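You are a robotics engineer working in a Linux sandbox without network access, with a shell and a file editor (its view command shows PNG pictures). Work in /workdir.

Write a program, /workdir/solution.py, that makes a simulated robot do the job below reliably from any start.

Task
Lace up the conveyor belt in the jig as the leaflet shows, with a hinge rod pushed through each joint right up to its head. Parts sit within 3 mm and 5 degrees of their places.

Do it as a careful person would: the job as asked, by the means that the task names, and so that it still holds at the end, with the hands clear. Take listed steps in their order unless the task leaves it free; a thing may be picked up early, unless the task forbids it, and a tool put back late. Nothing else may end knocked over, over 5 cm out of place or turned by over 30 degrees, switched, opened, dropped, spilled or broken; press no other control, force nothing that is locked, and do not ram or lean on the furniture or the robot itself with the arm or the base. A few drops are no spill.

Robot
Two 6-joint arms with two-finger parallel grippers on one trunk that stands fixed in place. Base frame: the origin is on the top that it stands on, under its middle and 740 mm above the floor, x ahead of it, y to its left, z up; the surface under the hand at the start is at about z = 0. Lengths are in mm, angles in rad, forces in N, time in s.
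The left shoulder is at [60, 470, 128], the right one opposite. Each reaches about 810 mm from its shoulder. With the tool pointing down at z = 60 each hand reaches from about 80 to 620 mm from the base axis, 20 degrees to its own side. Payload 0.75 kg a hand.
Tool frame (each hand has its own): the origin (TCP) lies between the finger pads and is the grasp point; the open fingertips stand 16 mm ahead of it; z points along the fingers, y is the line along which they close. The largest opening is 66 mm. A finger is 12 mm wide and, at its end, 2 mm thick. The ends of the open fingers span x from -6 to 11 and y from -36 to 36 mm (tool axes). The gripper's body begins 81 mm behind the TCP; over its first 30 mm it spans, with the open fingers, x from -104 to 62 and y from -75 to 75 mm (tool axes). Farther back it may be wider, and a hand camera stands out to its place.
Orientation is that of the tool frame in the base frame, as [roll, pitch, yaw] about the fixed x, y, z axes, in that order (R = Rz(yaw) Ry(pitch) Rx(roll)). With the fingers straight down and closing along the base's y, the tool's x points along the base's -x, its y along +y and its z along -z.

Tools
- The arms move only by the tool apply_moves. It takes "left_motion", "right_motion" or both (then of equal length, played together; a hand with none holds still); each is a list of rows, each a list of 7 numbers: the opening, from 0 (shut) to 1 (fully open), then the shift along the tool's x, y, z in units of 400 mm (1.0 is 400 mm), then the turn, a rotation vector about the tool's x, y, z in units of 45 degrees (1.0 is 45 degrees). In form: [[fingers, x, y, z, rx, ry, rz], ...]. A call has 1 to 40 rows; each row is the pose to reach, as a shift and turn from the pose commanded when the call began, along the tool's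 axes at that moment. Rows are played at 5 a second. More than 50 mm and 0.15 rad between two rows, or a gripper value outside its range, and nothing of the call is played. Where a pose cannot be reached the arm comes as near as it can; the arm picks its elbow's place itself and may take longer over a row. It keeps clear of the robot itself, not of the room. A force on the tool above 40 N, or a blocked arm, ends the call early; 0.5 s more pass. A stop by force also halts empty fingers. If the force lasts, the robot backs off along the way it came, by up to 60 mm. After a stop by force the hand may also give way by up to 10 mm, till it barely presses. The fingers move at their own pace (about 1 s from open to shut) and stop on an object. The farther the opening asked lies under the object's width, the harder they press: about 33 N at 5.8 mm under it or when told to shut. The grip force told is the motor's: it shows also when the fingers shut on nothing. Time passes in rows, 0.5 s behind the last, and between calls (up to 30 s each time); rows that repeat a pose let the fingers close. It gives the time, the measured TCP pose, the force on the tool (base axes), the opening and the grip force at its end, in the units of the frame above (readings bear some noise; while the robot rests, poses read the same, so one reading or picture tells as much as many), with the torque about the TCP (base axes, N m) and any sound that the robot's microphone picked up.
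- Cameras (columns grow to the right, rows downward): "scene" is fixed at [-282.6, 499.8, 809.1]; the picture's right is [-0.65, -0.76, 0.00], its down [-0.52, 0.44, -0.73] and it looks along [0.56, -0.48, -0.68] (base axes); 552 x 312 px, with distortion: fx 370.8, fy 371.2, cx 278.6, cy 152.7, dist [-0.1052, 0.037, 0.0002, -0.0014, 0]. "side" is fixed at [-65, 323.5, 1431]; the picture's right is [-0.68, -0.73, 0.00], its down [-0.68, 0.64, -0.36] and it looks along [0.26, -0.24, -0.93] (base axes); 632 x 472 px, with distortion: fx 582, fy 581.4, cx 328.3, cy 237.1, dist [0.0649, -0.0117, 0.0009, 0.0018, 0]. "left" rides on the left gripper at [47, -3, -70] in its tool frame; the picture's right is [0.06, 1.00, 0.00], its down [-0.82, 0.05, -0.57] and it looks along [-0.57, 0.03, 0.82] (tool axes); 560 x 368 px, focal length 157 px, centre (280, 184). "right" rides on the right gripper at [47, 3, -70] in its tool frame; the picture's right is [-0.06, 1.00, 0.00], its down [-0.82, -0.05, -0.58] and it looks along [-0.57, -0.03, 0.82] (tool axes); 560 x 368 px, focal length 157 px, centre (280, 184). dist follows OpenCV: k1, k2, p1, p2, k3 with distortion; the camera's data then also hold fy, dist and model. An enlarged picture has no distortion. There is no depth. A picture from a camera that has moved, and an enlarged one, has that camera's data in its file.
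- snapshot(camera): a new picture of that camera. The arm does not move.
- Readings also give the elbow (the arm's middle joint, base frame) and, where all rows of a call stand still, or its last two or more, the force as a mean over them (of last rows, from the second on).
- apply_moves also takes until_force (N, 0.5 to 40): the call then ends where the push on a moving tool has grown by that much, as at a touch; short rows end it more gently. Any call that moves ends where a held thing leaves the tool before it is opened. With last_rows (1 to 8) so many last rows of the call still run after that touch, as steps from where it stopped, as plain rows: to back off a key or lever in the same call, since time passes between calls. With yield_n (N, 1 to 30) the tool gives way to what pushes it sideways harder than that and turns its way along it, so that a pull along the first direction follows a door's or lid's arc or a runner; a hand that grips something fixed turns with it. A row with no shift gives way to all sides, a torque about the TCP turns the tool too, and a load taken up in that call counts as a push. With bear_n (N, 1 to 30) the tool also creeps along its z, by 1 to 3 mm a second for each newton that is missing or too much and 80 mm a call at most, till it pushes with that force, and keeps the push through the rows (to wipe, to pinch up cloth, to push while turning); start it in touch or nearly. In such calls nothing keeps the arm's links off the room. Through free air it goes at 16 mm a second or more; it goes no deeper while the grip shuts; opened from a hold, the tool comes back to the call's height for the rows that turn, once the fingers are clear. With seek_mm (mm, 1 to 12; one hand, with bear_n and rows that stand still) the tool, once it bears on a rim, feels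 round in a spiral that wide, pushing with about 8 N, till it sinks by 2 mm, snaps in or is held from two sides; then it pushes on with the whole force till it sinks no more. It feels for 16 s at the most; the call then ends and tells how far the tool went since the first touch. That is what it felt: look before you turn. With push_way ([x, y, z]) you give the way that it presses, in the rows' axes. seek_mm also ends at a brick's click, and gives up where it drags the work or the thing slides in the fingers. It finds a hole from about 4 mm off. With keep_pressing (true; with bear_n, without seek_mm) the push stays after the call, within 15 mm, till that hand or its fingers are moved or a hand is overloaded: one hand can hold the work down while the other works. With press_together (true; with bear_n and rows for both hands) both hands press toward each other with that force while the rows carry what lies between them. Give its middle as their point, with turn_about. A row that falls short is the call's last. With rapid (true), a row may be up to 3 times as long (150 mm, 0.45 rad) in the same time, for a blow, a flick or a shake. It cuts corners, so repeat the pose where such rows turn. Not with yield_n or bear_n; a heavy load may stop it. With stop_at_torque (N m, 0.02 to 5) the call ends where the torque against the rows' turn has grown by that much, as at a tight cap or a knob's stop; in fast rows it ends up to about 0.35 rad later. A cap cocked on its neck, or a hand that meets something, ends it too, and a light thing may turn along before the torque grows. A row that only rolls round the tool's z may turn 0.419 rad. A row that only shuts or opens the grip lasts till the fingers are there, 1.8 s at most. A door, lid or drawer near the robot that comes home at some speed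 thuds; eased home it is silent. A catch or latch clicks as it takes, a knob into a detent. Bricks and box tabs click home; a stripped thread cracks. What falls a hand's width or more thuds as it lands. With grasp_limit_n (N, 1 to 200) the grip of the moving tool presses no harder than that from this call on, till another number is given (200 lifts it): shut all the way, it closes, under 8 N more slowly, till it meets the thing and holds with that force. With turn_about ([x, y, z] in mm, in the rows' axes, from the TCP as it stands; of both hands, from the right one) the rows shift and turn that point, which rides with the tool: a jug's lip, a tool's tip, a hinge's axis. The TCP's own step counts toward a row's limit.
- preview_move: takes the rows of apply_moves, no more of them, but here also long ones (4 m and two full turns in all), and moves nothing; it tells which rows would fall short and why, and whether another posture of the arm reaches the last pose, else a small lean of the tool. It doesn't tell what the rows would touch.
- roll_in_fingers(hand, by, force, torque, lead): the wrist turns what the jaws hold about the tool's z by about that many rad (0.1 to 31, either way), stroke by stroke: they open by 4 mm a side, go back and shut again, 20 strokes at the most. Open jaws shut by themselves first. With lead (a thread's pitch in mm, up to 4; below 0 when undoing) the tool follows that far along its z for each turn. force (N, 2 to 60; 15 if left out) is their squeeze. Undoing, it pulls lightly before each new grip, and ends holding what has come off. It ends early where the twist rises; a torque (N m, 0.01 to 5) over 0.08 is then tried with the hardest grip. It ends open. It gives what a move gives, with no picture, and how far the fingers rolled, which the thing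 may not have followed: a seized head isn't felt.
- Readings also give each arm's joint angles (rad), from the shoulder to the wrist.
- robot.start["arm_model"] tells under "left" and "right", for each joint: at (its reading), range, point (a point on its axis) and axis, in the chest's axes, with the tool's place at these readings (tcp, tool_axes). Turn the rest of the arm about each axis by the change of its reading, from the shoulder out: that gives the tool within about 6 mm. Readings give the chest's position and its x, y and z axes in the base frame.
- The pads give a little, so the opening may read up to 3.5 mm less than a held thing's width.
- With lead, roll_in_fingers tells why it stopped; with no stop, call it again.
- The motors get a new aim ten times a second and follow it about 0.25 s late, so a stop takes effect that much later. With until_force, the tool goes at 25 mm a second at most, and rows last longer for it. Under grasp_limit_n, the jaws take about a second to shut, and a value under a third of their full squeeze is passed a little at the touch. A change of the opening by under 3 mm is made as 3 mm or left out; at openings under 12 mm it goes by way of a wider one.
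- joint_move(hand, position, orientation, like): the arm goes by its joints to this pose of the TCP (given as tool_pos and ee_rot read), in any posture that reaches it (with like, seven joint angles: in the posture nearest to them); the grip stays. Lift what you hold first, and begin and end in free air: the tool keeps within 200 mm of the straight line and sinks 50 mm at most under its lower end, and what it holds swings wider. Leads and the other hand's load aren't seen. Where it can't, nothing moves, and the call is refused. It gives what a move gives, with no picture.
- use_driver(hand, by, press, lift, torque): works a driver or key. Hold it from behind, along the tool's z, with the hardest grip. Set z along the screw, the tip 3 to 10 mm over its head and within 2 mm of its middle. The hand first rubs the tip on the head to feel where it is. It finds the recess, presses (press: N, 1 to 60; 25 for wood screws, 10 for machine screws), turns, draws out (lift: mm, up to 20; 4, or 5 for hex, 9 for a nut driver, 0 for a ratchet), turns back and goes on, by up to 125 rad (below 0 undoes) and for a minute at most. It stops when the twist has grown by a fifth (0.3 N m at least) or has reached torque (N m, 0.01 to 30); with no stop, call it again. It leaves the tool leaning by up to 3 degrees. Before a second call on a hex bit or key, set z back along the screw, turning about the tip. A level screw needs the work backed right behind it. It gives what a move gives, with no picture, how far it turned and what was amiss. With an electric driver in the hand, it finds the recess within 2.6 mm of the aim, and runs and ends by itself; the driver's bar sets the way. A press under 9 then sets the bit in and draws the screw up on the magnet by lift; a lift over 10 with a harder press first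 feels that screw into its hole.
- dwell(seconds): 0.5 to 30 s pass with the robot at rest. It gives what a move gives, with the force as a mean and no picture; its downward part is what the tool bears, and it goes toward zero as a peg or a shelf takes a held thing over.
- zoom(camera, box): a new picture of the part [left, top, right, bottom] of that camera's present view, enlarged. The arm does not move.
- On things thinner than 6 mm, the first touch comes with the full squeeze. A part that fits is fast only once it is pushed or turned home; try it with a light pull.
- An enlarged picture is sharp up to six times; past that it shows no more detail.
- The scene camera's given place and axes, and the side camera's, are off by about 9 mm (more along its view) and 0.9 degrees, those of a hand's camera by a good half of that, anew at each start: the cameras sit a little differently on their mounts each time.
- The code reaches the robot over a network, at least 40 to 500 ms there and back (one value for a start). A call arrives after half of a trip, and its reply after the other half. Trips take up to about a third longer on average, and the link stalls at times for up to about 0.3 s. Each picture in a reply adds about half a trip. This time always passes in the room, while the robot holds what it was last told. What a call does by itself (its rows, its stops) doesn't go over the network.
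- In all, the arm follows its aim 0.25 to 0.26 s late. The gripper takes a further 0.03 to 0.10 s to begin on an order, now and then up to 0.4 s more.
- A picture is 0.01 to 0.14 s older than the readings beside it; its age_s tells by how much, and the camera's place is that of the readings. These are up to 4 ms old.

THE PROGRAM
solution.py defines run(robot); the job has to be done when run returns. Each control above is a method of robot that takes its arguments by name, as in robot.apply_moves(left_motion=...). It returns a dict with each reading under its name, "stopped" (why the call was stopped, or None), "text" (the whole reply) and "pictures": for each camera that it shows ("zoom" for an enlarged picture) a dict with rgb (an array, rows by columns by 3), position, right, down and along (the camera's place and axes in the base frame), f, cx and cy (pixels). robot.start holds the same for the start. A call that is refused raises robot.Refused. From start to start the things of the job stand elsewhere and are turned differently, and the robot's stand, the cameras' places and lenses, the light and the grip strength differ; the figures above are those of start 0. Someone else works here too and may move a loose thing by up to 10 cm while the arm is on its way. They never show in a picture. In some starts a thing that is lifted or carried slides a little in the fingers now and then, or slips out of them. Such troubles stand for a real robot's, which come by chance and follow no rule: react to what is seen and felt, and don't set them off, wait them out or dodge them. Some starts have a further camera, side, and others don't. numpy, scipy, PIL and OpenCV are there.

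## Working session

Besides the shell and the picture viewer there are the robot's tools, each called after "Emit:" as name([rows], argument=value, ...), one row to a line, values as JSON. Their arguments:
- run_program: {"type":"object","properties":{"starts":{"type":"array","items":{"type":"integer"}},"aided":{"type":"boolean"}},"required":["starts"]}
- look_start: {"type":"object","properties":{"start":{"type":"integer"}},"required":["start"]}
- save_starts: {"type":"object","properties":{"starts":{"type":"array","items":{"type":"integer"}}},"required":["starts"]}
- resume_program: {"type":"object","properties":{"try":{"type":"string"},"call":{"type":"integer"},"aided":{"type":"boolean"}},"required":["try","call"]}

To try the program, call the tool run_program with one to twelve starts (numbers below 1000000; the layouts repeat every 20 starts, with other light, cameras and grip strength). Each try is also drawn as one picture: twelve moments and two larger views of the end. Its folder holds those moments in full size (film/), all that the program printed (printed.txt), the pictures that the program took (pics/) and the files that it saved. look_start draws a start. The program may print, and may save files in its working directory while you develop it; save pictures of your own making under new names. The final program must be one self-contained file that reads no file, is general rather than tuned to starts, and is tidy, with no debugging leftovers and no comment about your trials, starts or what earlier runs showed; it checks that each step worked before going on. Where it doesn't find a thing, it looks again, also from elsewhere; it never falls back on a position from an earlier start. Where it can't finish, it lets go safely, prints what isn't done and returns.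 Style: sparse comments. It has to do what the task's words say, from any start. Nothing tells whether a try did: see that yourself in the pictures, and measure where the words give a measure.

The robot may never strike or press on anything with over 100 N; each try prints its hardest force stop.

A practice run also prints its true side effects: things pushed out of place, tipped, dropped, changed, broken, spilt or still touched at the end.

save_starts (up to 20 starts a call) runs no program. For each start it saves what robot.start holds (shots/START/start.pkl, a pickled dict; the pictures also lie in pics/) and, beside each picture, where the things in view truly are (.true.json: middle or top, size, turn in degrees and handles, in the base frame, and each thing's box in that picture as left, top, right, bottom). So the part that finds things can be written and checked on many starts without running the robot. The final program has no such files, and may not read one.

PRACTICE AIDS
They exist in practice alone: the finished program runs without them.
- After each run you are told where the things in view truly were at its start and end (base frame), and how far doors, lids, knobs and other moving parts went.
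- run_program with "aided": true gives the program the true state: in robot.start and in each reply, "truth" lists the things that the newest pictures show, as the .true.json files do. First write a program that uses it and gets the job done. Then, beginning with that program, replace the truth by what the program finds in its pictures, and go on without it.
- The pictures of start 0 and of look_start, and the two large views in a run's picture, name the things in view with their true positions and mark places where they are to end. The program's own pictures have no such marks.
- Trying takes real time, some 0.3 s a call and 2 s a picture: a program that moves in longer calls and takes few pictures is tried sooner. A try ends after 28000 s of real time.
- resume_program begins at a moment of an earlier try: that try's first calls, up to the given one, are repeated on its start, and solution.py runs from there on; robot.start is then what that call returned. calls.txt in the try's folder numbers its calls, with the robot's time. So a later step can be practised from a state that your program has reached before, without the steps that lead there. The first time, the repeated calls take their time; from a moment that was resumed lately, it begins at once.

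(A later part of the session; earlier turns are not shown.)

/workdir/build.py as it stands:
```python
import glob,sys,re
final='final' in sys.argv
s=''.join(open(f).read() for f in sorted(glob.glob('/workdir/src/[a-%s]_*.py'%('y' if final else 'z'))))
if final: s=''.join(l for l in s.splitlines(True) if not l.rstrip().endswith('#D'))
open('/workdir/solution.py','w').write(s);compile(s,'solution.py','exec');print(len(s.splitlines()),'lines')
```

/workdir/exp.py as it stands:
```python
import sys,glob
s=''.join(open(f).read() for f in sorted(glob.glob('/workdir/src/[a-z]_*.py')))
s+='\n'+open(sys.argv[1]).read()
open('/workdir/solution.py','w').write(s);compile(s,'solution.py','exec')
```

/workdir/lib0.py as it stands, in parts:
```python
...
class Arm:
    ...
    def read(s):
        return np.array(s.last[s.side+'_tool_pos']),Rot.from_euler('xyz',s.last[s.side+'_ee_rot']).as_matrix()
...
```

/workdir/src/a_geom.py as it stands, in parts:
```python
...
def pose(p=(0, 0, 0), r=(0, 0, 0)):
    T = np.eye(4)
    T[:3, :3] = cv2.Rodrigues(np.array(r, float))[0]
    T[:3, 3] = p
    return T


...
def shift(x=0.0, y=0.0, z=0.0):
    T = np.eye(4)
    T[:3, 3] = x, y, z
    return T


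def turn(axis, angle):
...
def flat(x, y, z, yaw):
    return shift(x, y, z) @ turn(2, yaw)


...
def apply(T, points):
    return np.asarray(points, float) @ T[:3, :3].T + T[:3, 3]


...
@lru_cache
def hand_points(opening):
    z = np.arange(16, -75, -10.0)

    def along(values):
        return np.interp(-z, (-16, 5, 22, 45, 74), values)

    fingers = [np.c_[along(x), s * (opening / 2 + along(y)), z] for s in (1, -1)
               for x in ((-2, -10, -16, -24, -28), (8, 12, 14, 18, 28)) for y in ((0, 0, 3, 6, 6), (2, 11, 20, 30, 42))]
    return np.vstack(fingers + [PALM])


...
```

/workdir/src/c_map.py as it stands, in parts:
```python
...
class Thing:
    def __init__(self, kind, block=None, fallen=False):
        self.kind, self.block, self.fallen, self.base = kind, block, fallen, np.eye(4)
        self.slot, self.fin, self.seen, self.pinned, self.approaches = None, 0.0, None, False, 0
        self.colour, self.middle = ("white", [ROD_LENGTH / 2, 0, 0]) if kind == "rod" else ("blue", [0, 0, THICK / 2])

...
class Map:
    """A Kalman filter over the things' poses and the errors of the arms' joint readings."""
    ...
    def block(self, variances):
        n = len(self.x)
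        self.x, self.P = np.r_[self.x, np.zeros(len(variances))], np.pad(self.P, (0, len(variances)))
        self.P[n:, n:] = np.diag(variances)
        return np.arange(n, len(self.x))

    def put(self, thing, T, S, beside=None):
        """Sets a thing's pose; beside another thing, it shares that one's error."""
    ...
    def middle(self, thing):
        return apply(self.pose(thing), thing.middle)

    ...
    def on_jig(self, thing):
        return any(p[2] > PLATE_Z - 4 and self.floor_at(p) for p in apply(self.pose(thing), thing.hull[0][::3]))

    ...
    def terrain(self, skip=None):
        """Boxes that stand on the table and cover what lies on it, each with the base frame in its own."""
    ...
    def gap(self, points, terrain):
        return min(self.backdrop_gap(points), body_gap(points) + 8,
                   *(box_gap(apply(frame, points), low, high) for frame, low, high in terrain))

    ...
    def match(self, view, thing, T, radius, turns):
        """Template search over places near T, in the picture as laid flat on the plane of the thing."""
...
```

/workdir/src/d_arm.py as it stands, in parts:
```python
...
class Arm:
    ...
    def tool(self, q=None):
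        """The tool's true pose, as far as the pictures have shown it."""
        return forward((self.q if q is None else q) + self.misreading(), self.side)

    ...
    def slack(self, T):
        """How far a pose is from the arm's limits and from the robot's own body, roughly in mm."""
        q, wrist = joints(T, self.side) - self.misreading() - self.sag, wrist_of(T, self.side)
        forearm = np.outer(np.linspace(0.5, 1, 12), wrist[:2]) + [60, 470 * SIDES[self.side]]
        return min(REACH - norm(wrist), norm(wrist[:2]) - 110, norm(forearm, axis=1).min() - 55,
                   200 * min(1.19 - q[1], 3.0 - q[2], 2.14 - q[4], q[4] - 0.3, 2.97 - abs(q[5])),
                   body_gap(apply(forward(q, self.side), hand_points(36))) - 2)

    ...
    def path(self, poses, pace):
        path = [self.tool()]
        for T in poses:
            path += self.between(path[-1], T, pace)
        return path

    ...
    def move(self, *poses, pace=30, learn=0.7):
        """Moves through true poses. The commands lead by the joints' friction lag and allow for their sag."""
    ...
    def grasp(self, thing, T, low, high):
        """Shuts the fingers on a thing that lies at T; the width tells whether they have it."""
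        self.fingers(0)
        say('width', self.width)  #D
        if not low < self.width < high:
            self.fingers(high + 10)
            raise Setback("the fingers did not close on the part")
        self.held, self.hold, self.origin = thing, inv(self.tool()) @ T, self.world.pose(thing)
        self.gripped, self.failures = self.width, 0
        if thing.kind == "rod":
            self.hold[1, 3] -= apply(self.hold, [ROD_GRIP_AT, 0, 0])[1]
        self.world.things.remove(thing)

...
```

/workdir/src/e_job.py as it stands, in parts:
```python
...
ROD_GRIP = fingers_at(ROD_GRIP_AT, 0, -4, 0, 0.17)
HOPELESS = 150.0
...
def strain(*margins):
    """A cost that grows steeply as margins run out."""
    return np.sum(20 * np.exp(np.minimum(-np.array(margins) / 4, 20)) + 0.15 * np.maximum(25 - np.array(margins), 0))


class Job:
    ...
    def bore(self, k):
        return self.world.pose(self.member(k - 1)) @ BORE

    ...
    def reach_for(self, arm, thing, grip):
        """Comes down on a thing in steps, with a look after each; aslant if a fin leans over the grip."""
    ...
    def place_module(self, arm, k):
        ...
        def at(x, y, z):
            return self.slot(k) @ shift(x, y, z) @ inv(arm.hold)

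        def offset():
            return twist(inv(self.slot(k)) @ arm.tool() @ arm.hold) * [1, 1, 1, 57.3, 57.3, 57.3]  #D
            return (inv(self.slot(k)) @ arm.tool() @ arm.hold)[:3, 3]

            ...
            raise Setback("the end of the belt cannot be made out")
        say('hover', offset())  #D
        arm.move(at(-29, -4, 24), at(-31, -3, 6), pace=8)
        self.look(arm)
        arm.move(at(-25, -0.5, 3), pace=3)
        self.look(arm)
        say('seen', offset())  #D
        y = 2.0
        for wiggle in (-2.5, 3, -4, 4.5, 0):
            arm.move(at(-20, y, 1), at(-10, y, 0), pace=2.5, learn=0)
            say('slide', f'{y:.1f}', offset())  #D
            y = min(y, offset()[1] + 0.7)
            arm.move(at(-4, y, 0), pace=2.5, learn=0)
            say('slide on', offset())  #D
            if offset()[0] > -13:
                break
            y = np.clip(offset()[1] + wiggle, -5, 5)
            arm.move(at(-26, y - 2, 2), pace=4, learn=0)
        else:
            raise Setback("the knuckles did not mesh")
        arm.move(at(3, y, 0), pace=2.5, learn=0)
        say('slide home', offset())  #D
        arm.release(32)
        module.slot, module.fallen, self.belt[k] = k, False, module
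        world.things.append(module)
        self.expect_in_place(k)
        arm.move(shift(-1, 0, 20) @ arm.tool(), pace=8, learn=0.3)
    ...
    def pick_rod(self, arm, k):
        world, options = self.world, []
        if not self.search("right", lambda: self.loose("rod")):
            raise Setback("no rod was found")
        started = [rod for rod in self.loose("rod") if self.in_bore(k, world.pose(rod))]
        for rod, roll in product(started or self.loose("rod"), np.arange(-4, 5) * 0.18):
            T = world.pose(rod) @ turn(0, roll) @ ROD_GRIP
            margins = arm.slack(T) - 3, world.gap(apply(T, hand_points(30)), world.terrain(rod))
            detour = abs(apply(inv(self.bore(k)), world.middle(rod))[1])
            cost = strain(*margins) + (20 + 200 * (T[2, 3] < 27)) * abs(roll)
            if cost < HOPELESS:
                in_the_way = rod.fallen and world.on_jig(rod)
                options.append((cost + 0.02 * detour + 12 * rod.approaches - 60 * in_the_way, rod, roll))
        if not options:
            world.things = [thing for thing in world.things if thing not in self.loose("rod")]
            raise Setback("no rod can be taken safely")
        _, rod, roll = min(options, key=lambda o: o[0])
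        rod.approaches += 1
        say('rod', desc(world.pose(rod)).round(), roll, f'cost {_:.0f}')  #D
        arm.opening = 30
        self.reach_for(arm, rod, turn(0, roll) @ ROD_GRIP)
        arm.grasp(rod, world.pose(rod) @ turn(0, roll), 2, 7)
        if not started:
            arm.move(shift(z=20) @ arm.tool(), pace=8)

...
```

```bash
cd /workdir; python - <<'E'
def sub(f,a,b):
    s=open(f).read(); assert s.count(a)==1,(f,a,s.count(a)); open(f,'w').write(s.replace(a,b))
m='src/c_map.py'; j='src/e_job.py'; g='src/a_geom.py'; v='src/b_view.py'; d='src/d_arm.py'
sub(d,'self.held, self.hold, self.origin = thing, inv(self.tool()) @ T, self.world.pose(thing)','self.held, self.hold, self.origin = thing, inv(self.tool()) @ T, T')
sub(m,'self.slot, self.fin, self.seen, self.pinned, self.approaches = None, 0.0, None, False, 0','self.slot, self.fin, self.seen, self.pinned, self.approaches = None, 0.0, None, False, []')
sub(j,'''            T = world.pose(rod) @ turn(0, roll) @ ROD_GRIP
            margins = arm.slack(T) - 3, world.gap(apply(T, hand_points(30)), world.terrain(rod))
            detour = abs(apply(inv(self.bore(k)), world.middle(rod))[1])
            cost = strain(*margins) + (20 + 200 * (T[2, 3] < 27)) * abs(roll)
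            if cost < HOPELESS:
                in_the_way = rod.fallen and world.on_jig(rod)
                options.append((cost + 0.02 * detour + 12 * rod.approaches - 60 * in_the_way, rod, roll))
''','''            T, in_the_way = world.pose(rod) @ turn(0, roll) @ ROD_GRIP, rod.fallen and world.on_jig(rod)
            opening = 17 if in_the_way else 30
            hand = apply(T, hand_points(opening))
            if in_the_way:
                hand = hand[hand[:, 2] > T[2, 3] - 10]  # the fingertips may touch what the rod lies on
            room = world.gap(hand, world.terrain(rod)) - 4 * in_the_way
            cost = strain(arm.slack(T) - 3, room) + (20 + 200 * (T[2, 3] < 27)) * abs(roll)
            if cost < HOPELESS:
                cost += 0.02 * abs(apply(inv(self.bore(k)), world.middle(rod))[1]) - 100 * in_the_way
                options.append((cost + 20 * len(rod.approaches) + 15 * rod.approaches.count(roll), rod, roll, opening))
''')
sub(j,'''        _, rod, roll = min(options, key=lambda o: o[0])
        rod.approaches += 1
''','''        _, rod, roll, arm.opening = min(options, key=lambda o: o[0])
        rod.approaches.append(roll)
''')
sub(j,'''        arm.opening = 30
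        self.reach_for(arm, rod, turn''','''        self.reach_for(arm, rod, turn''')
E
python build.py; cat > /tmp/t.py <<'E'
import sys; sys.path.insert(0,'/workdir')
from solution import *
w=Map(); J=flat(405,6,28,0)
def add(kind,T,slot=None):
    t=Thing(kind,w.block(np.zeros(6))); w.put(t,T,np.zeros((6,6))); t.slot=slot; w.things.append(t); return t
w.jig=add('end',J,0); add('flight',J@shift(-38),1)
for x in (-10,-16,-19,-22,-26,-30):
  for y in (-90,-78,-60):
    R=J@flat(x,y,20,np.pi/2); out=[]
    for roll in np.arange(-4,5)*.18:
        T=R@turn(0,roll)@ROD_GRIP; h=apply(T,hand_points(17)); h=h[h[:,2]>T[2,3]-10]
        room=w.gap(h,w.terrain()); out.append(f'{room:5.1f}/{strain(room-4)+20*abs(roll):3.0f}')
    print(x,y,*out)
E
python /tmp/t.py
```

```text
1651 lines
-10 -90   1.5/ 56  -0.3/ 74   4.5/ 28   6.2/ 18   4.3/ 22   1.6/ 44  -1.3/ 88  -1.1/ 86  -2.2/113
-10 -78  -0.7/ 84  -1.5/ 95   0.9/ 55  -1.6/ 89   1.2/ 44   0.8/ 52  -1.3/ 88  -1.1/ 86  -2.2/113
-10 -60  -0.7/ 84  -1.5/ 95   0.9/ 55  -1.6/ 89   1.2/ 44   0.8/ 52  -1.3/ 88  -1.1/ 86  -2.2/113
-16 -90   3.9/ 39   5.4/ 29   4.5/ 29   6.1/ 19   4.5/ 21   1.6/ 44  -0.4/ 72   2.5/ 44  -2.2/113
-16 -78   1.4/ 57  -1.3/ 91  -0.4/ 71  -2.5/109  -0.2/ 62   0.7/ 53  -0.4/ 72   2.5/ 44  -2.2/113
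-16 -60   1.4/ 57  -1.3/ 91  -0.8/ 79  -2.5/109  -0.2/ 62   0.7/ 53  -0.4/ 72  -0.6/ 79  -2.2/113
-19 -90   3.9/ 39   5.7/ 28   5.5/ 25   6.0/ 19   6.0/ 15   3.5/ 30   2.6/ 40   2.5/ 44  -2.2/113
-19 -78  -1.6/101   0.0/ 69  -2.1/104   0.5/ 56  -2.4/104   0.2/ 60   2.6/ 40   2.5/ 44  -2.2/113
-19 -60  -1.6/101   0.0/ 69  -2.1/104  -0.2/ 65  -2.4/104   0.2/ 60   2.6/ 40  -0.6/ 79  -2.2/113
-22 -90   3.9/ 39   5.7/ 28   5.7/ 24   6.0/ 19   7.1/ 12   6.2/ 18   5.6/ 24   2.5/ 44  -2.2/113
-22 -78  -0.4/ 78  -2.0/106  -1.9/ 99  -1.9/ 95  -1.3/ 80  -2.1/100   1.9/ 45   2.5/ 44  -2.2/113
-22 -60  -0.8/ 86  -2.0/106  -2.1/103  -2.4/106  -1.3/ 80  -2.1/100   0.7/ 58  -0.6/ 79  -2.2/113
-26 -90   3.9/ 39   5.7/ 28   5.7/ 24   6.2/ 18   6.2/ 15   7.6/ 15   5.7/ 24   2.5/ 44  -0.1/ 74
-26 -78  -1.7/103  -1.6/ 96  -1.0/ 82  -2.1/ 99  -0.6/ 67  -1.3/ 83  -2.1/103   0.2/ 67  -0.1/ 74
-26 -60  -1.7/103  -1.6/ 96  -1.0/ 82  -2.1/ 99  -0.6/ 67  -1.3/ 83  -2.3/109  -2.0/105  -1.6/100
-30 -90   3.9/ 39   5.7/ 28   5.7/ 24   7.7/ 15   6.2/ 15   6.3/ 18   5.7/ 24   5.1/ 29   2.3/ 49
-30 -78   0.1/ 71  -0.4/ 75   0.0/ 65  -0.8/ 75  -2.0/ 94  -1.6/ 88   0.1/ 64  -1.7/ 98  -0.8/ 85
-30 -60   0.1/ 71  -0.4/ 75   0.0/ 65  -1.3/ 83  -2.0/ 94  -2.0/ 98  -0.8/ 78  -1.7/ 98  -2.5/120
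```

```bash
cd /workdir; python - <<'E'
def sub(f,a,b):
    s=open(f).read(); assert s.count(a)==1,(f,a,s.count(a)); open(f,'w').write(s.replace(a,b))
m='src/c_map.py'; j='src/e_job.py'; g='src/a_geom.py'; v='src/b_view.py'; d='src/d_arm.py'
sub(g,'''def hand_points(opening):
    z = np.arange(16, -75, -10.0)
''','''def hand_points(opening, gap=10.0):
    z = np.arange(16, -75, -gap)
''')
sub(j,'''            opening = 17 if in_the_way else 30
            hand = apply(T, hand_points(opening))
            if in_the_way:
                hand = hand[hand[:, 2] > T[2, 3] - 10]  # the fingertips may touch what the rod lies on
            room = world.gap(hand, world.terrain(rod)) - 4 * in_the_way
            cost = strain(arm.slack(T) - 3, room) + (20 + 200 * (T[2, 3] < 27)) * abs(roll)
            if cost < HOPELESS:
                cost += 0.02 * abs(apply(inv(self.bore(k)), world.middle(rod))[1]) - 100 * in_the_way
''','''            opening, hand = 30, apply(T, hand_points(30))
            if in_the_way:  # a fin may stand close by, while the fingertips may touch what the rod lies on
                opening, hand = 15, apply(T, hand_points(15, gap=2.0))
                hand = hand[hand[:, 2] > T[2, 3] - 7]
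            room = world.gap(hand, world.terrain(rod))
            cost = strain(arm.slack(T) - 3, room) + (20 + 200 * (T[2, 3] < 27)) * abs(roll)
            if cost < HOPELESS and not (in_the_way and room < -1.5):
                cost += 0.02 * abs(apply(inv(self.bore(k)), world.middle(rod))[1]) - 80 * in_the_way
''')
E
python build.py; sed -i 's/hand_points(17)/hand_points(15,gap=2.0)/; s/T\[2,3\]-10/T[2,3]-7/; s/room-4/room/' /tmp/t.py; python /tmp/t.py
```

```text
1651 lines
-10 -90   1.2/ 33   1.5/ 28   1.9/ 23   2.2/ 18   4.3/ 10   3.2/ 16   2.3/ 22   1.2/ 29  -0.6/ 41
-10 -78  -1.9/ 51  -2.3/ 51  -2.2/ 46  -2.5/ 45   0.5/ 21   2.6/ 17   2.3/ 22   1.2/ 29  -0.6/ 41
-10 -60  -1.9/ 51  -2.3/ 51  -2.2/ 46  -2.5/ 45   0.5/ 21   2.6/ 17   2.3/ 22   1.0/ 30  -0.6/ 41
-16 -90   6.3/ 21   5.5/ 19   4.5/ 17   5.2/ 12   4.9/  9   3.7/ 15   2.3/ 22   1.6/ 28  -0.6/ 41
-16 -78  -2.3/ 54  -2.2/ 49  -2.2/ 46  -2.2/ 42  -2.3/ 40   1.7/ 20   2.3/ 22   1.6/ 28  -0.6/ 41
-16 -60  -2.3/ 54  -2.2/ 49  -2.2/ 46  -2.2/ 42  -2.3/ 40   1.7/ 20   2.3/ 22   1.0/ 30  -0.6/ 41
-19 -90   5.4/ 23   6.3/ 18   5.0/ 16   5.2/ 12   6.5/  7   4.7/ 13   2.4/ 22   1.6/ 28  -0.6/ 41
-19 -78  -2.4/ 55  -1.9/ 47  -2.1/ 45  -2.0/ 41  -2.5/ 41  -0.7/ 31   2.4/ 22   1.6/ 28  -0.6/ 41
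-19 -60  -2.4/ 55  -1.9/ 47  -2.1/ 45  -2.0/ 41  -2.5/ 41  -0.7/ 31   2.4/ 22   1.0/ 30  -0.6/ 41
-22 -90   5.2/ 23   7.0/ 17   5.9/ 15   5.2/ 12   6.7/  7   6.2/ 11   4.1/ 17   1.6/ 28  -0.6/ 41
-22 -78  -2.5/ 56  -2.1/ 49  -2.2/ 46  -2.3/ 43  -2.1/ 38  -2.3/ 43   2.0/ 23   1.6/ 28  -0.6/ 41
-22 -60  -2.5/ 56  -2.1/ 49  -2.2/ 46  -2.4/ 44  -2.1/ 38  -2.3/ 43   1.1/ 26   1.0/ 30  -0.6/ 41
-26 -90   5.2/ 23   5.7/ 18   7.2/ 13   5.4/ 12   5.5/  8   7.1/ 10   6.6/ 14   3.3/ 23  -0.6/ 41
-26 -78  -2.3/ 54  -2.1/ 49  -2.3/ 47  -2.3/ 44  -0.7/ 28  -1.9/ 40  -1.8/ 43   0.1/ 34  -0.6/ 41
-26 -60  -2.3/ 54  -2.3/ 50  -2.3/ 47  -2.3/ 44  -0.7/ 28  -2.3/ 43  -2.1/ 45  -0.7/ 38  -0.8/ 43
-30 -90   6.4/ 21   5.6/ 19   6.7/ 14   7.1/ 10   5.5/  8   6.0/ 11   6.7/ 14   5.5/ 19   0.5/ 36
-30 -78  -2.0/ 52  -1.2/ 42  -0.2/ 32  -1.8/ 39  -2.5/ 41  -0.9/ 33  -0.4/ 33  -2.2/ 50  -1.1/ 44
-30 -60  -2.0/ 52  -1.2/ 42  -0.5/ 34  -1.9/ 40  -2.5/ 41  -1.0/ 33  -0.5/ 34  -2.4/ 52  -2.4/ 55
```

```bash
cd /workdir; python exp.py e14.py
```

```text
(no output)
```

Emit:
run_program(starts=[123,124,127,134])

```text
start 123: the program ran to its end; ended at 912 s after 528 calls; force stops 0; side effects: none; picture: runs/043_start123/film.png
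truly, at the start (base frame, mm): flight module middle [350.0, 436.0, 26.0], turned -27.0 degrees; hinge rod middle [219.0, -227.0, 25.0], turned 11.0 degrees; flat belt module middle [176.0, -65.0, 8.0], turned 179.0 degrees; hinge rod middle [255.0, -219.0, 25.0], turned -169.0 degrees; flat belt module middle [319.0, 283.0, 8.0], turned -68.0 degrees; hinge rod middle [289.0, -213.0, 25.0], turned -169.0 degrees; flight module middle [508.0, 324.0, 26.0], turned -173.0 degrees; hinge rod middle [324.0, -206.0, 25.0], turned -169.0 degrees; flat belt module middle [41.0, 224.0, 8.0], turned -173.0 degrees; hinge rod middle [358.0, -199.0, 25.0], turned -169.0 degrees; rod rack middle [289.0, -213.0, 13.0], turned -79.0 degrees; probe chart middle [534.0, -805.0, 133.0], turned -90.0 degrees
truly, at the end (base frame, mm): flight module middle [317.0, 56.0, 54.0], turned 90.0 degrees; hinge rod middle [337.0, 38.0, 47.0], turned 1.0 degrees; flat belt module middle [176.0, -65.0, 8.0], turned 179.0 degrees; hinge rod middle [250.0, -220.0, 25.0], turned -168.0 degrees; flat belt module middle [319.0, 283.0, 8.0], turned -68.0 degrees; hinge rod middle [284.0, -214.0, 25.0], turned -168.0 degrees; flight module middle [508.0, 324.0, 26.0], turned -173.0 degrees; hinge rod middle [343.0, -75.0, 29.0], turned 16.0 degrees; flat belt module middle [41.0, 224.0, 8.0], turned -173.0 degrees; hinge rod middle [352.0, -200.0, 25.0], turned 11.0 degrees; rod rack middle [284.0, -216.0, 13.0], turned -78.0 degrees
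Setback: the part slipped out of the hand
Setback: the rod's tip did not find the bore
Setback: the rod's tip did not find the bore
Setback: the rod's tip did not find the bore
Setback: the rod's tip did not find the bore
Setback: the rod's tip did not find the bore
Setback: the rod's tip did not find the bore
Setback: the part slipped out of the hand
Setback: the rod lies the other way round
Setback: the rod lies the other way round
Setback: the rod lies the other way round
Setback: the part is no longer where it was
Setback: the bore cannot be made out
Setback: the bore cannot be made out
Not done: module 1, rod 1, module 2, rod 2, module 3, module 4, module 5, rod 3, rod 4, rod 5, the last check

start 124: the program ran to its end; ended at 1297 s after 642 calls; force stops 0; side effects: none; picture: runs/043_start124/film.png
truly, at the start (base frame, mm): flight module middle [294.0, 396.0, 26.0], turned 5.0 degrees; hinge rod middle [326.0, -268.0, 25.0], turned -9.0 degrees; flat belt module middle [91.0, 56.0, 8.0], turned -87.0 degrees; hinge rod middle [362.0, -273.0, 25.0], turned 171.0 degrees; flat belt module middle [424.0, -126.0, 8.0], turned -8.0 degrees; hinge rod middle [397.0, -278.0, 25.0], turned 171.0 degrees; flight module middle [556.0, 315.0, 26.0], turned 177.0 degrees; hinge rod middle [432.0, -283.0, 25.0], turned 171.0 degrees; flat belt module middle [285.0, 256.0, 8.0], turned 167.0 degrees; hinge rod middle [466.0, -288.0, 25.0], turned 171.0 degrees; rod rack middle [396.0, -279.0, 13.0], turned -99.0 degrees
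truly, at the end (base frame, mm): flight module middle [418.0, 6.0, 54.0], turned 90.0 degrees; hinge rod middle [323.0, 3.0, 35.0], turned 0.0 degrees; flat belt module middle [342.0, 6.0, 36.0], turned 90.0 degrees; hinge rod middle [361.0, 3.0, 35.0], turned 180.0 degrees; flat belt module middle [267.0, 5.0, 36.0], turned -90.0 degrees; hinge rod middle [399.0, 3.0, 35.0], turned 180.0 degrees; flight module middle [305.0, 6.0, 54.0], turned -90.0 degrees; hinge rod middle [436.0, 2.0, 36.0], turned 180.0 degrees; flat belt module middle [380.0, 6.0, 36.0], turned -90.0 degrees; hinge rod middle [198.0, 9.0, 30.0], turned 70.0 degrees; rod rack middle [393.0, -279.0, 13.0], turned -99.0 degrees
Setback: the knuckles did not mesh
Setback: the part slipped out of the hand
Setback: the part is no longer where it was
Setback: the rod lies the other way round
Setback: the part is no longer where it was
Setback: the part slipped out of the hand
Setback: the part slipped out of the hand
Setback: the rod lies the other way round
Setback: the part is no longer where it was
Setback: the rod lies the other way round
Setback: the part is no longer where it was
Setback: no rod was found
Setback: no rod was found
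Setback: no rod was found
Setback: no rod can be taken safely
Setback: no rod was found
Setback: no rod was found
Setback: no rod was found
Setback: no rod was found
Setback: the part is no longer where it was
Setback: the part is no longer where it was
Setback: no rod can be taken safely
Setback: no rod was found
Setback: no rod was found
Setback: no rod was found
Not done: rod 5, the last check

start 127: the program ran to its end; ended at 730 s after 452 calls; force stops 0; side effects: none; picture: runs/043_start127/film.png
truly, at the start (base frame, mm): flight module middle [241.0, 410.0, 26.0], turned 130.0 degrees; hinge rod middle [197.0, -331.0, 25.0], turned -14.0 degrees; flat belt module middle [125.0, 100.0, 8.0], turned 29.0 degrees; hinge rod middle [232.0, -340.0, 25.0], turned 166.0 degrees; flat belt module middle [303.0, 224.0, 8.0], turned -73.0 degrees; hinge rod middle [266.0, -348.0, 25.0], turned 166.0 degrees; flight module middle [550.0, 275.0, 26.0], turned -115.0 degrees; hinge rod middle [300.0, -357.0, 25.0], turned 166.0 degrees; flat belt module middle [398.0, 175.0, 8.0], turned 90.0 degrees; hinge rod middle [334.0, -365.0, 25.0], turned 166.0 degrees; rod rack middle [265.0, -349.0, 13.0], turned -104.0 degrees
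truly, at the end (base frame, mm): flight module middle [417.0, 6.0, 54.0], turned -90.0 degrees; hinge rod middle [283.0, 3.0, 35.0], turned -1.0 degrees; flat belt module middle [341.0, 6.0, 36.0], turned 89.0 degrees; hinge rod middle [322.0, 3.0, 35.0], turned 179.0 degrees; flat belt module middle [379.0, 6.0, 36.0], turned -91.0 degrees; hinge rod middle [360.0, 3.0, 35.0], turned 179.0 degrees; flight module middle [303.0, 6.0, 54.0], turned -91.0 degrees; hinge rod middle [398.0, 3.0, 35.0], turned 180.0 degrees; flat belt module middle [264.0, 6.0, 36.0], turned 89.0 degrees; hinge rod middle [436.0, 2.0, 36.0], turned 180.0 degrees; rod rack middle [264.0, -349.0, 13.0], turned -103.0 degrees
Setback: the part is no longer where it was
Setback: the part slipped out of the hand
Setback: the part slipped out of the hand
Setback: the part slipped out of the hand
Setback: the hand did not come down on the part
The belt is laced.

start 134: the program ran to its end; ended at 769 s after 448 calls; force stops 0; side effects: none; picture: runs/043_start134/film.png
truly, at the start (base frame, mm): flight module middle [241.0, 364.0, 26.0], turned 21.0 degrees; hinge rod middle [228.0, -395.0, 25.0], turned -31.0 degrees; flat belt module middle [135.0, 183.0, 8.0], turned -89.0 degrees; hinge rod middle [259.0, -413.0, 25.0], turned 149.0 degrees; flat belt module middle [220.0, 181.0, 8.0], turned -93.0 degrees; hinge rod middle [289.0, -431.0, 25.0], turned 149.0 degrees; flight module middle [498.0, 263.0, 26.0], turned 131.0 degrees; hinge rod middle [319.0, -449.0, 25.0], turned 149.0 degrees; flat belt module middle [319.0, 115.0, 8.0], turned -95.0 degrees; hinge rod middle [349.0, -467.0, 25.0], turned 149.0 degrees; rod rack middle [288.0, -431.0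, 13.0], turned -121.0 degrees
truly, at the end (base frame, mm): flight module middle [367.0, -44.0, 54.0], turned -90.0 degrees; hinge rod middle [235.0, -47.0, 35.0], turned 0.0 degrees; flat belt module middle [330.0, -44.0, 36.0], turned -90.0 degrees; hinge rod middle [274.0, -47.0, 35.0], turned 180.0 degrees; flat belt module middle [292.0, -44.0, 36.0], turned -90.0 degrees; hinge rod middle [311.0, -47.0, 35.0], turned -180.0 degrees; flight module middle [255.0, -44.0, 54.0], turned 90.0 degrees; hinge rod middle [348.0, -47.0, 35.0], turned 180.0 degrees; flat belt module middle [217.0, -44.0, 36.0], turned -90.0 degrees; hinge rod middle [386.0, -48.0, 36.0], turned 180.0 degrees; rod rack middle [285.0, -429.0, 13.0], turned -122.0 degrees; family tray lid middle [305.0, 745.0, 14.0], turned 0.0 degrees
Setback: the part slipped out of the hand
Setback: the part is no longer where it was
Setback: the part slipped out of the hand
Setback: the module is of the other kind
Setback: the part slipped out of the hand
The belt is laced.
```

```bash
cd /workdir; grep -n -B24 -A14 "did not mesh" runs/043_start124/log.txt | grep -v route | cut -c1-150; for s in 123 124; do echo == $s; grep -E "^(SETBACK|REVERSED|DROP|STOP|found|rod )" runs/043_start$s/log.txt | cut -c1-130 | head -32; done
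```

```text
18-  [10] call 24 l flight:0.84/302/s2.2
19-pick err [-0.1  0.7 -0.3] [288.1 400.9   0.1   0.1  -0.1  96.4]
20-width 17.8
21-hold 0.86 n 322 [-0.9 -1.2 -0.1  0.   0.2  0.1] w 17.8
22-  [11] call 27 l
24-hold 0.79 n 246 [-0.1  0.1  0.1 -0.4 -0.3 -0.1] w 17.8
25-  [12] call 31 l end0:0.86/125/s1.6 flat:0.96/79/s1.2 flat:0.99/51/s1.3 rod:1.00/12/s0.2
26-hover [-29.9  -2.   21.8   0.6  -0.2   0. ]
27-hold 0.83 n 253 [ 0.   0.  -0.1  0.1 -0.1  0. ] w 17.8
28-  [13] call 33 l end0:0.81/77/s0.9 flat:0.97/77/s1.0 flat:0.98/55/s0.6
29-hold 0.85 n 258 [-0.   0.   0.1 -0.1 -0.1 -0.1] w 17.8
30-  [14] call 35 l end0:0.74/95/s0.6 end0*:0.74/94/s0.6 flat:0.98/73/s0.7 flat:0.99/40/s0.4
31-seen [-26.5  -1.2   4.5  -0.1  -0.1  -0.1]
32-slide 2.0 [-17.5  -2.3   0.3  -0.4   0.2  -0.1]
33-slide on [-17.3  -6.3  -0.5   0.1   0.8  -0.2]
34-slide -5.0 [-17.3  -8.7  -0.2  -0.2   0.3  -0.3]
35-slide on [-17.4 -13.   -0.4   0.1   0.9  -0.4]
36-slide -5.0 [-17.2  -8.7  -0.1  -0.4   0.3  -0.5]
37-slide on [-17.3 -14.   -0.5  -0.3   1.   -0.6]
38-slide -5.0 [-17.4  -9.7  -0.3  -0.3   0.3  -0.6]
39-slide on [-17.4 -15.   -0.2  -0.1   1.   -0.6]
40-slide -5.0 [-17.6  -9.3  -0.2  -0.3   0.3  -0.6]
41-slide on [-17.3 -13.7  -0.3  -0.1   0.7  -0.5]
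42:SETBACK advance (1,) the knuckles did not mesh 
43-hold 0.78 n 218 [ 0.  -0.   0.5 -0.2 -0.6  0.6] w 17.8
44-  [15] call 52 l end0:0.92/85/s0.3 flat:0.96/65/s1.0 flat:0.92/42/s0.6 rod:0.98/29/s0.4 rod:0.98/9/s0.3
46-hold 0.78 n 217 [-0.   0.   0.1 -0.1  0.  -0. ] w 17.8
47-  [16] call 54 l end0:0.87/85/s0.7 flat:0.95/69/s0.8 flat:0.99/49/s0.5 rod:1.00/23/s0.2
48-hover [-25.8  -3.8  28.3   0.1  -0.4   0.2]
49-hold 0.79 n 248 [ 0.  -0.   0.1 -0.  -0.2 -0. ] w 17.8
50-  [17] call 56 l end0:0.81/91/s0.5 flat:0.99/84/s0.4 flat:0.98/53/s0.6
51-hold 0.78 n 240 [ 0.   0.1  0.  -0.1 -0.4 -0. ] w 17.8
52-  [18] call 58 l end0:0.79/91/s0.5 flat:0.99/73/s0.5 flat:0.98/54/s0.6
53-seen [-27.1  -1.    3.9   0.1  -0.4  -0.1]
54-slide 2.0 [-9.   0.7  2.1 -0.6 -0.1 -0.1]
55-slide on [-2.6  0.8  1.5 -0.4 -0.2 -0.1]
56-slide home [-0.6  0.9  1.5 -0.1  0.1  0.1]
== 123
rod [ 336. -279.   25.   -0.    0.  101.] 0.0 cost 4
DROP rod [339. -71. 100.   1.   0.  90.]
SETBACK advance (2,) the part slipped out of the hand 
found rod[ 337. -142.   -9.   -0.   -3.   85.]
rod [ 365. -278.   25.   -0.    0.  100.] 0.0 cost 3
SETBACK advance (2,) the rod's tip did not find the bore 
SETBACK advance (2,) the rod's tip did not find the bore 
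SETBACK advance (2,) the rod's tip did not find the bore 
rod [ 297. -291.   25.    0.    0.  101.] 0.0 cost 5
SETBACK advance (2,) the rod's tip did not find the bore 
SETBACK advance (2,) the rod's tip did not find the bore 
SETBACK advance (2,) the rod's tip did not find the bore 
rod [ 227. -304.   25.    0.   -0.  101.] 0.0 cost 6
DROP rod [336. -38.  94.   1.   1.  89.]
SETBACK advance (2,) the part slipped out of the hand 
rod [ 340. -140.    7.   -1.  -19.   88.] 0.0 cost -63
REVERSED [ 339. -140.    7.   -1.  -19.   88.]
SETBACK advance (2,) the rod lies the other way round 
rod [346.   7.  56.   1.  19. -92.] -0.18 cost -47
REVERSED [ 342.   30.   58.   -2.   16. -100.]
SETBACK advance (2,) the rod lies the other way round 
rod [ 317. -117.   15.    2.  -16.   80.] 0.36 cost -24
REVERSED [ 339. -139.   10.   -1.  -18.   88.]
SETBACK advance (2,) the rod lies the other way round 
rod [345.   8.  59.   1.  18. -92.] -0.36 cost -6
found rod[348. -42. -15.  -0.   8. -93.]
SETBACK advance (2,) the part is no longer where it was 
rod [ 264. -300.   25.    0.    0.  101.] 0.0 cost 6
SETBACK advance (2,) the bore cannot be made out 
SETBACK advance (2,) the bore cannot be made out 
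== 124
SETBACK advance (1,) the knuckles did not mesh 
rod [ 428. -352.   25.   -0.    0.   82.] 0.0 cost 4
rod [ 463. -357.   25.    0.    0.   82.] 0.0 cost 3
DROP rod [ 421. -158.   98.    1.    0.   88.]
SETBACK advance (4,) the part slipped out of the hand 
found rod[ 417. -195.   32.   -0.   -3.   84.]
rod [ 417. -195.   32.   -0.   -3.   84.] 0.0 cost -76
found rod[ 427. -194.   19.    0.   -6.   90.]
SETBACK advance (4,) the part is no longer where it was 
rod [ 427. -194.   19.    0.   -6.   90.] 0.0 cost -79
REVERSED [ 427. -194.   20.    0.  -13.   89.]
SETBACK advance (4,) the rod lies the other way round 
rod [430. -43.  56.  -0.  13. -91.] 0.18 cost -46
found rod[ 362. -336.   32.    0.   -3.   82.] rod[ 395. -340.   32.    0.   -3.   83.]
SETBACK advance (4,) the part is no longer where it was 
rod [ 395. -340.   32.    0.   -3.   83.] 0.18 cost 8
DROP flight [511. 310.  39.  -1.   1. -92.]
SETBACK advance (6,) the part slipped out of the hand 
found flight[511. 312.   0.   0.   0.  91.]
rod [ 362. -336.   32.    0.   -3.   82.] 0.0 cost 0
rod [ 322. -343.   39.    0.    0.   83.] 0.0 cost 0
DROP rod [325. -78.  97.   1.   1.  91.]
SETBACK advance (9,) the part slipped out of the hand 
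found rod[108.  13.  -0.   0.  -2.   3.]
rod [108.  13.  -0.   0.  -2.   3.] 0.0 cost 4
REVERSED [122.  12.  10.   1. -19.  -0.]
SETBACK advance (9,) the rod lies the other way round 
rod [268.  11.  61.  -1.  19. 180.] 0.18 cost -52
found rod[134.  11.  27.   0.  -5.   0.] rod[-46. 280.  25.   0.   0. -89.]
SETBACK advance (9,) the part is no longer where it was 
rod [134.  11.  27.   0.  -5.   0.] 0.0 cost -78
REVERSED [131.  12.  14.   0. -16.  -1.]
```

```bash
cd /workdir; python - <<'E'
import glob,re
n=0;bad=0
for f in sorted(glob.glob('runs/0[2-4]*_start*/log.txt')):
    L=[l.rstrip() for l in open(f) if l.startswith(('seen','slide'))]
    groups=[]
    for l in L:
        if l.startswith('seen'): groups.append([])
        if groups: groups[-1].append(l)
    for g in groups:
        n+=1
        if sum(l.startswith('slide on') for l in g)>1:
            bad+=1
            print(f[5:-8],' | '.join(re.sub(r'\s+',' ',l.replace('slide','').replace('[',' ').replace(']',''))[:27].strip() for l in g)[:330])
print(n,bad)
E
```

```text
043_start124 seen -26.5 -1.2 4.5 -0.1 -0 | 2.0 -17.5 -2.3 0.3 -0.4 0. | on -17.3 -6.3 -0.5 0.1 0.8 | -5.0 -17.3 -8.7 -0.2 -0.2 | on -17.4 -13. -0.4 0.1 0.9 | -5.0 -17.2 -8.7 -0.1 -0.4 | on -17.3 -14. -0.5 -0.3 1. | -5.0 -17.4 -9.7 -0.3 -0.3 | on -17.4 -15. -0.2 -0.1 1. | -5.0 -17.6 -9.3 -0.2 -0.3 | on -17.3 -13.7 -0.3 -0.1 0
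698 1
```

```bash
cd /workdir; python - <<'E'
import glob,re,numpy as np
rods=[];mods=[]
for f in sorted(glob.glob('runs/0[2-4]*_start*/log.txt')):
    T=open(f).read()
    if T.startswith('PLAN'): continue
    k=0
    for l in T.splitlines():
        if l.startswith('width'): k=0
        m=re.match(r'hold (\S+) n (\S+) \[(.*)\] w (\S+)',l)
        if m:
            v=np.array(m[3].split(),float); k+=1
            (rods if float(m[4])<8 else mods).append((f[5:-8],k,float(m[1]),v))
print(len(rods),len(mods))
for name,L,lim in (('rod',rods,(2.5,2.0)),('mod',mods,(3,3))):
    out=[(f,k,s,v) for f,k,s,v in L if abs(v[:3]).max()>lim[0] or abs(v[3:]).max()>lim[1]]
    print(name,len(out))
    for o in out[:22]: print('  ',*o)
E
```

```text
1268 1894
rod 52
   020_start14 1 0.99 [-0.2 -0.   0.3 -0.   2.1 -0.2]
   020_start22 1 0.86 [ 3.1 -0.   1.2 -0.   0.6 -0.1]
   020_start22 2 0.96 [-4.1  0.  -0.3  0.  -0.7  0. ]
   020_start22 1 0.87 [ 3.5 -0.1  0.7 -0.   0.6  0. ]
   020_start22 2 0.98 [-4.1  0.  -0.3  0.  -0.7  0. ]
   020_start9 1 1.0 [-0.4 -0.1  0.5 -0.   2.3 -0. ]
   023_start41 1 1.0 [-0.8 -0.   0.3 -0.   2.5 -0. ]
   023_start45 1 1.0 [ 0.1 -0.   0.2 -0.   3.1  0.1]
   023_start48 2 1.0 [ 0.2  0.  -0.  -0.   3.3 -0.5]
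   023_start48 2 0.99 [ 0.2  0.  -0.1 -0.   2.4 -0.4]
   023_start53 1 1.0 [-0.  -0.   0.6  0.   2.8  0. ]
   023_start53 1 0.98 [-0.8  0.1  2.1 -0.   5.6 -0.1]
   023_start58 2 1.0 [ 0.2 -0.  -0.  -0.   3.2 -0. ]
   024_start63 1 0.98 [-1.2 -0.1  0.6 -0.   3.1  0.1]
   024_start64 1 1.0 [ 0.5  0.2  0.5 -0.   2.4 -0.4]
   024_start64 1 0.93 [ 0.9  0.1  0.6 -0.   2.1 -0.3]
   024_start64 8 0.99 [-5.1 -0.  -0.2 -0.  -2.3  0.2]
   024_start64 10 0.93 [ 3.7  0.   0.3  0.  -0.8  0. ]
   024_start64 5 0.97 [-2.7 -0.  -0.6  0.   1.8 -0.1]
   024_start64 3 0.98 [ 0.1 -0.   0.3 -0.   3.6 -0. ]
   024_start66 1 1.0 [ 0.2  0.   0.5 -0.   2.4 -0.4]
   025_start61 1 1.0 [ 0.2 -0.1  0.4 -0.   2.4 -0. ]
mod 50
   020_start11 2 0.74 [-0.5  0.1 -1.8  0.1  3.4  0.1]
   020_start12 2 0.77 [-1.4  0.1 -3.4 -0.1  7.7 -0.1]
   020_start12 2 0.87 [-0.4  0.1 -1.9 -0.1  4.   0.2]
   020_start14 2 0.84 [-1.2  0.  -4.6  0.3  9.2  0.1]
   020_start17 2 0.05 [-1.2 -2.3  4.1 14.1 -4.8 -0.5]
   020_start17 3 0.07 [-3.9  1.8  0.   5.1 -6.4  1.7]
   020_start17 4 0.13 [ -1.6  -0.4   3.8  12.2 -14.6  -0.1]
   020_start17 7 0.85 [ 1.1  1.3  1.8  3.7 -4.9  1.9]
   020_start17 8 0.87 [-0.3 -0.9  1.2 -3.6  0.2 -0.9]
   020_start17 10 0.85 [ 0.3  0.8  0.3  4.3 -1.2  0.5]
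   020_start17 4 0.91 [-0.6  1.1  3.5  2.9 -4.3  2.1]
   020_start17 3 0.77 [ 1.6  0.8  0.4  1.8 -3.7  1.5]
   020_start17 4 0.77 [ 1.7  0.7  1.   0.8 -4.   1.5]
   020_start17 10 0.73 [ 1.1  0.1  2.6 -0.1 -5.9  0.3]
   020_start17 4 0.88 [ 1.5  1.7  2.3  2.7 -7.   3.1]
   020_start17 7 0.79 [ 0.7  1.1  0.9  3.  -3.4  1.7]
   020_start9 2 0.78 [-0.8  0.1 -2.  -0.1  4.7 -0.1]
   023_start45 2 0.86 [-0.9 -0.  -1.5  0.1  4.5 -0. ]
   023_start45 3 0.93 [-0.4  0.1 -1.3 -0.   3.1  0.2]
   023_start45 2 0.85 [-0.7  0.1 -1.6  0.2  4.6  0.2]
   023_start47 2 0.84 [-1.2 -0.1 -2.   0.1  5.5 -0.1]
   023_start53 2 0.93 [-0.3 -0.  -1.5 -0.   3.1  0. ]
```

```bash
cd /workdir; python - <<'E'
def sub(f,a,b):
    s=open(f).read(); assert s.count(a)==1,(f,a,s.count(a)); open(f,'w').write(s.replace(a,b))
j='src/e_job.py'
sub(j,'''        y = 2.0
        for wiggle in (-2.5, 3, -4, 4.5, 0):
''','''        for y in (2.0, 4.5, 0.0, 6.5, -2.5):
''')
sub(j,'''            y = np.clip(offset()[1] + wiggle, -5, 5)
            arm.move(at(-26, y - 2, 2), pace=4, learn=0)
''','''            arm.move(at(-26, -0.5, 2), pace=4, learn=0)
''')
E
python build.py
```

```text
1649 lines
```

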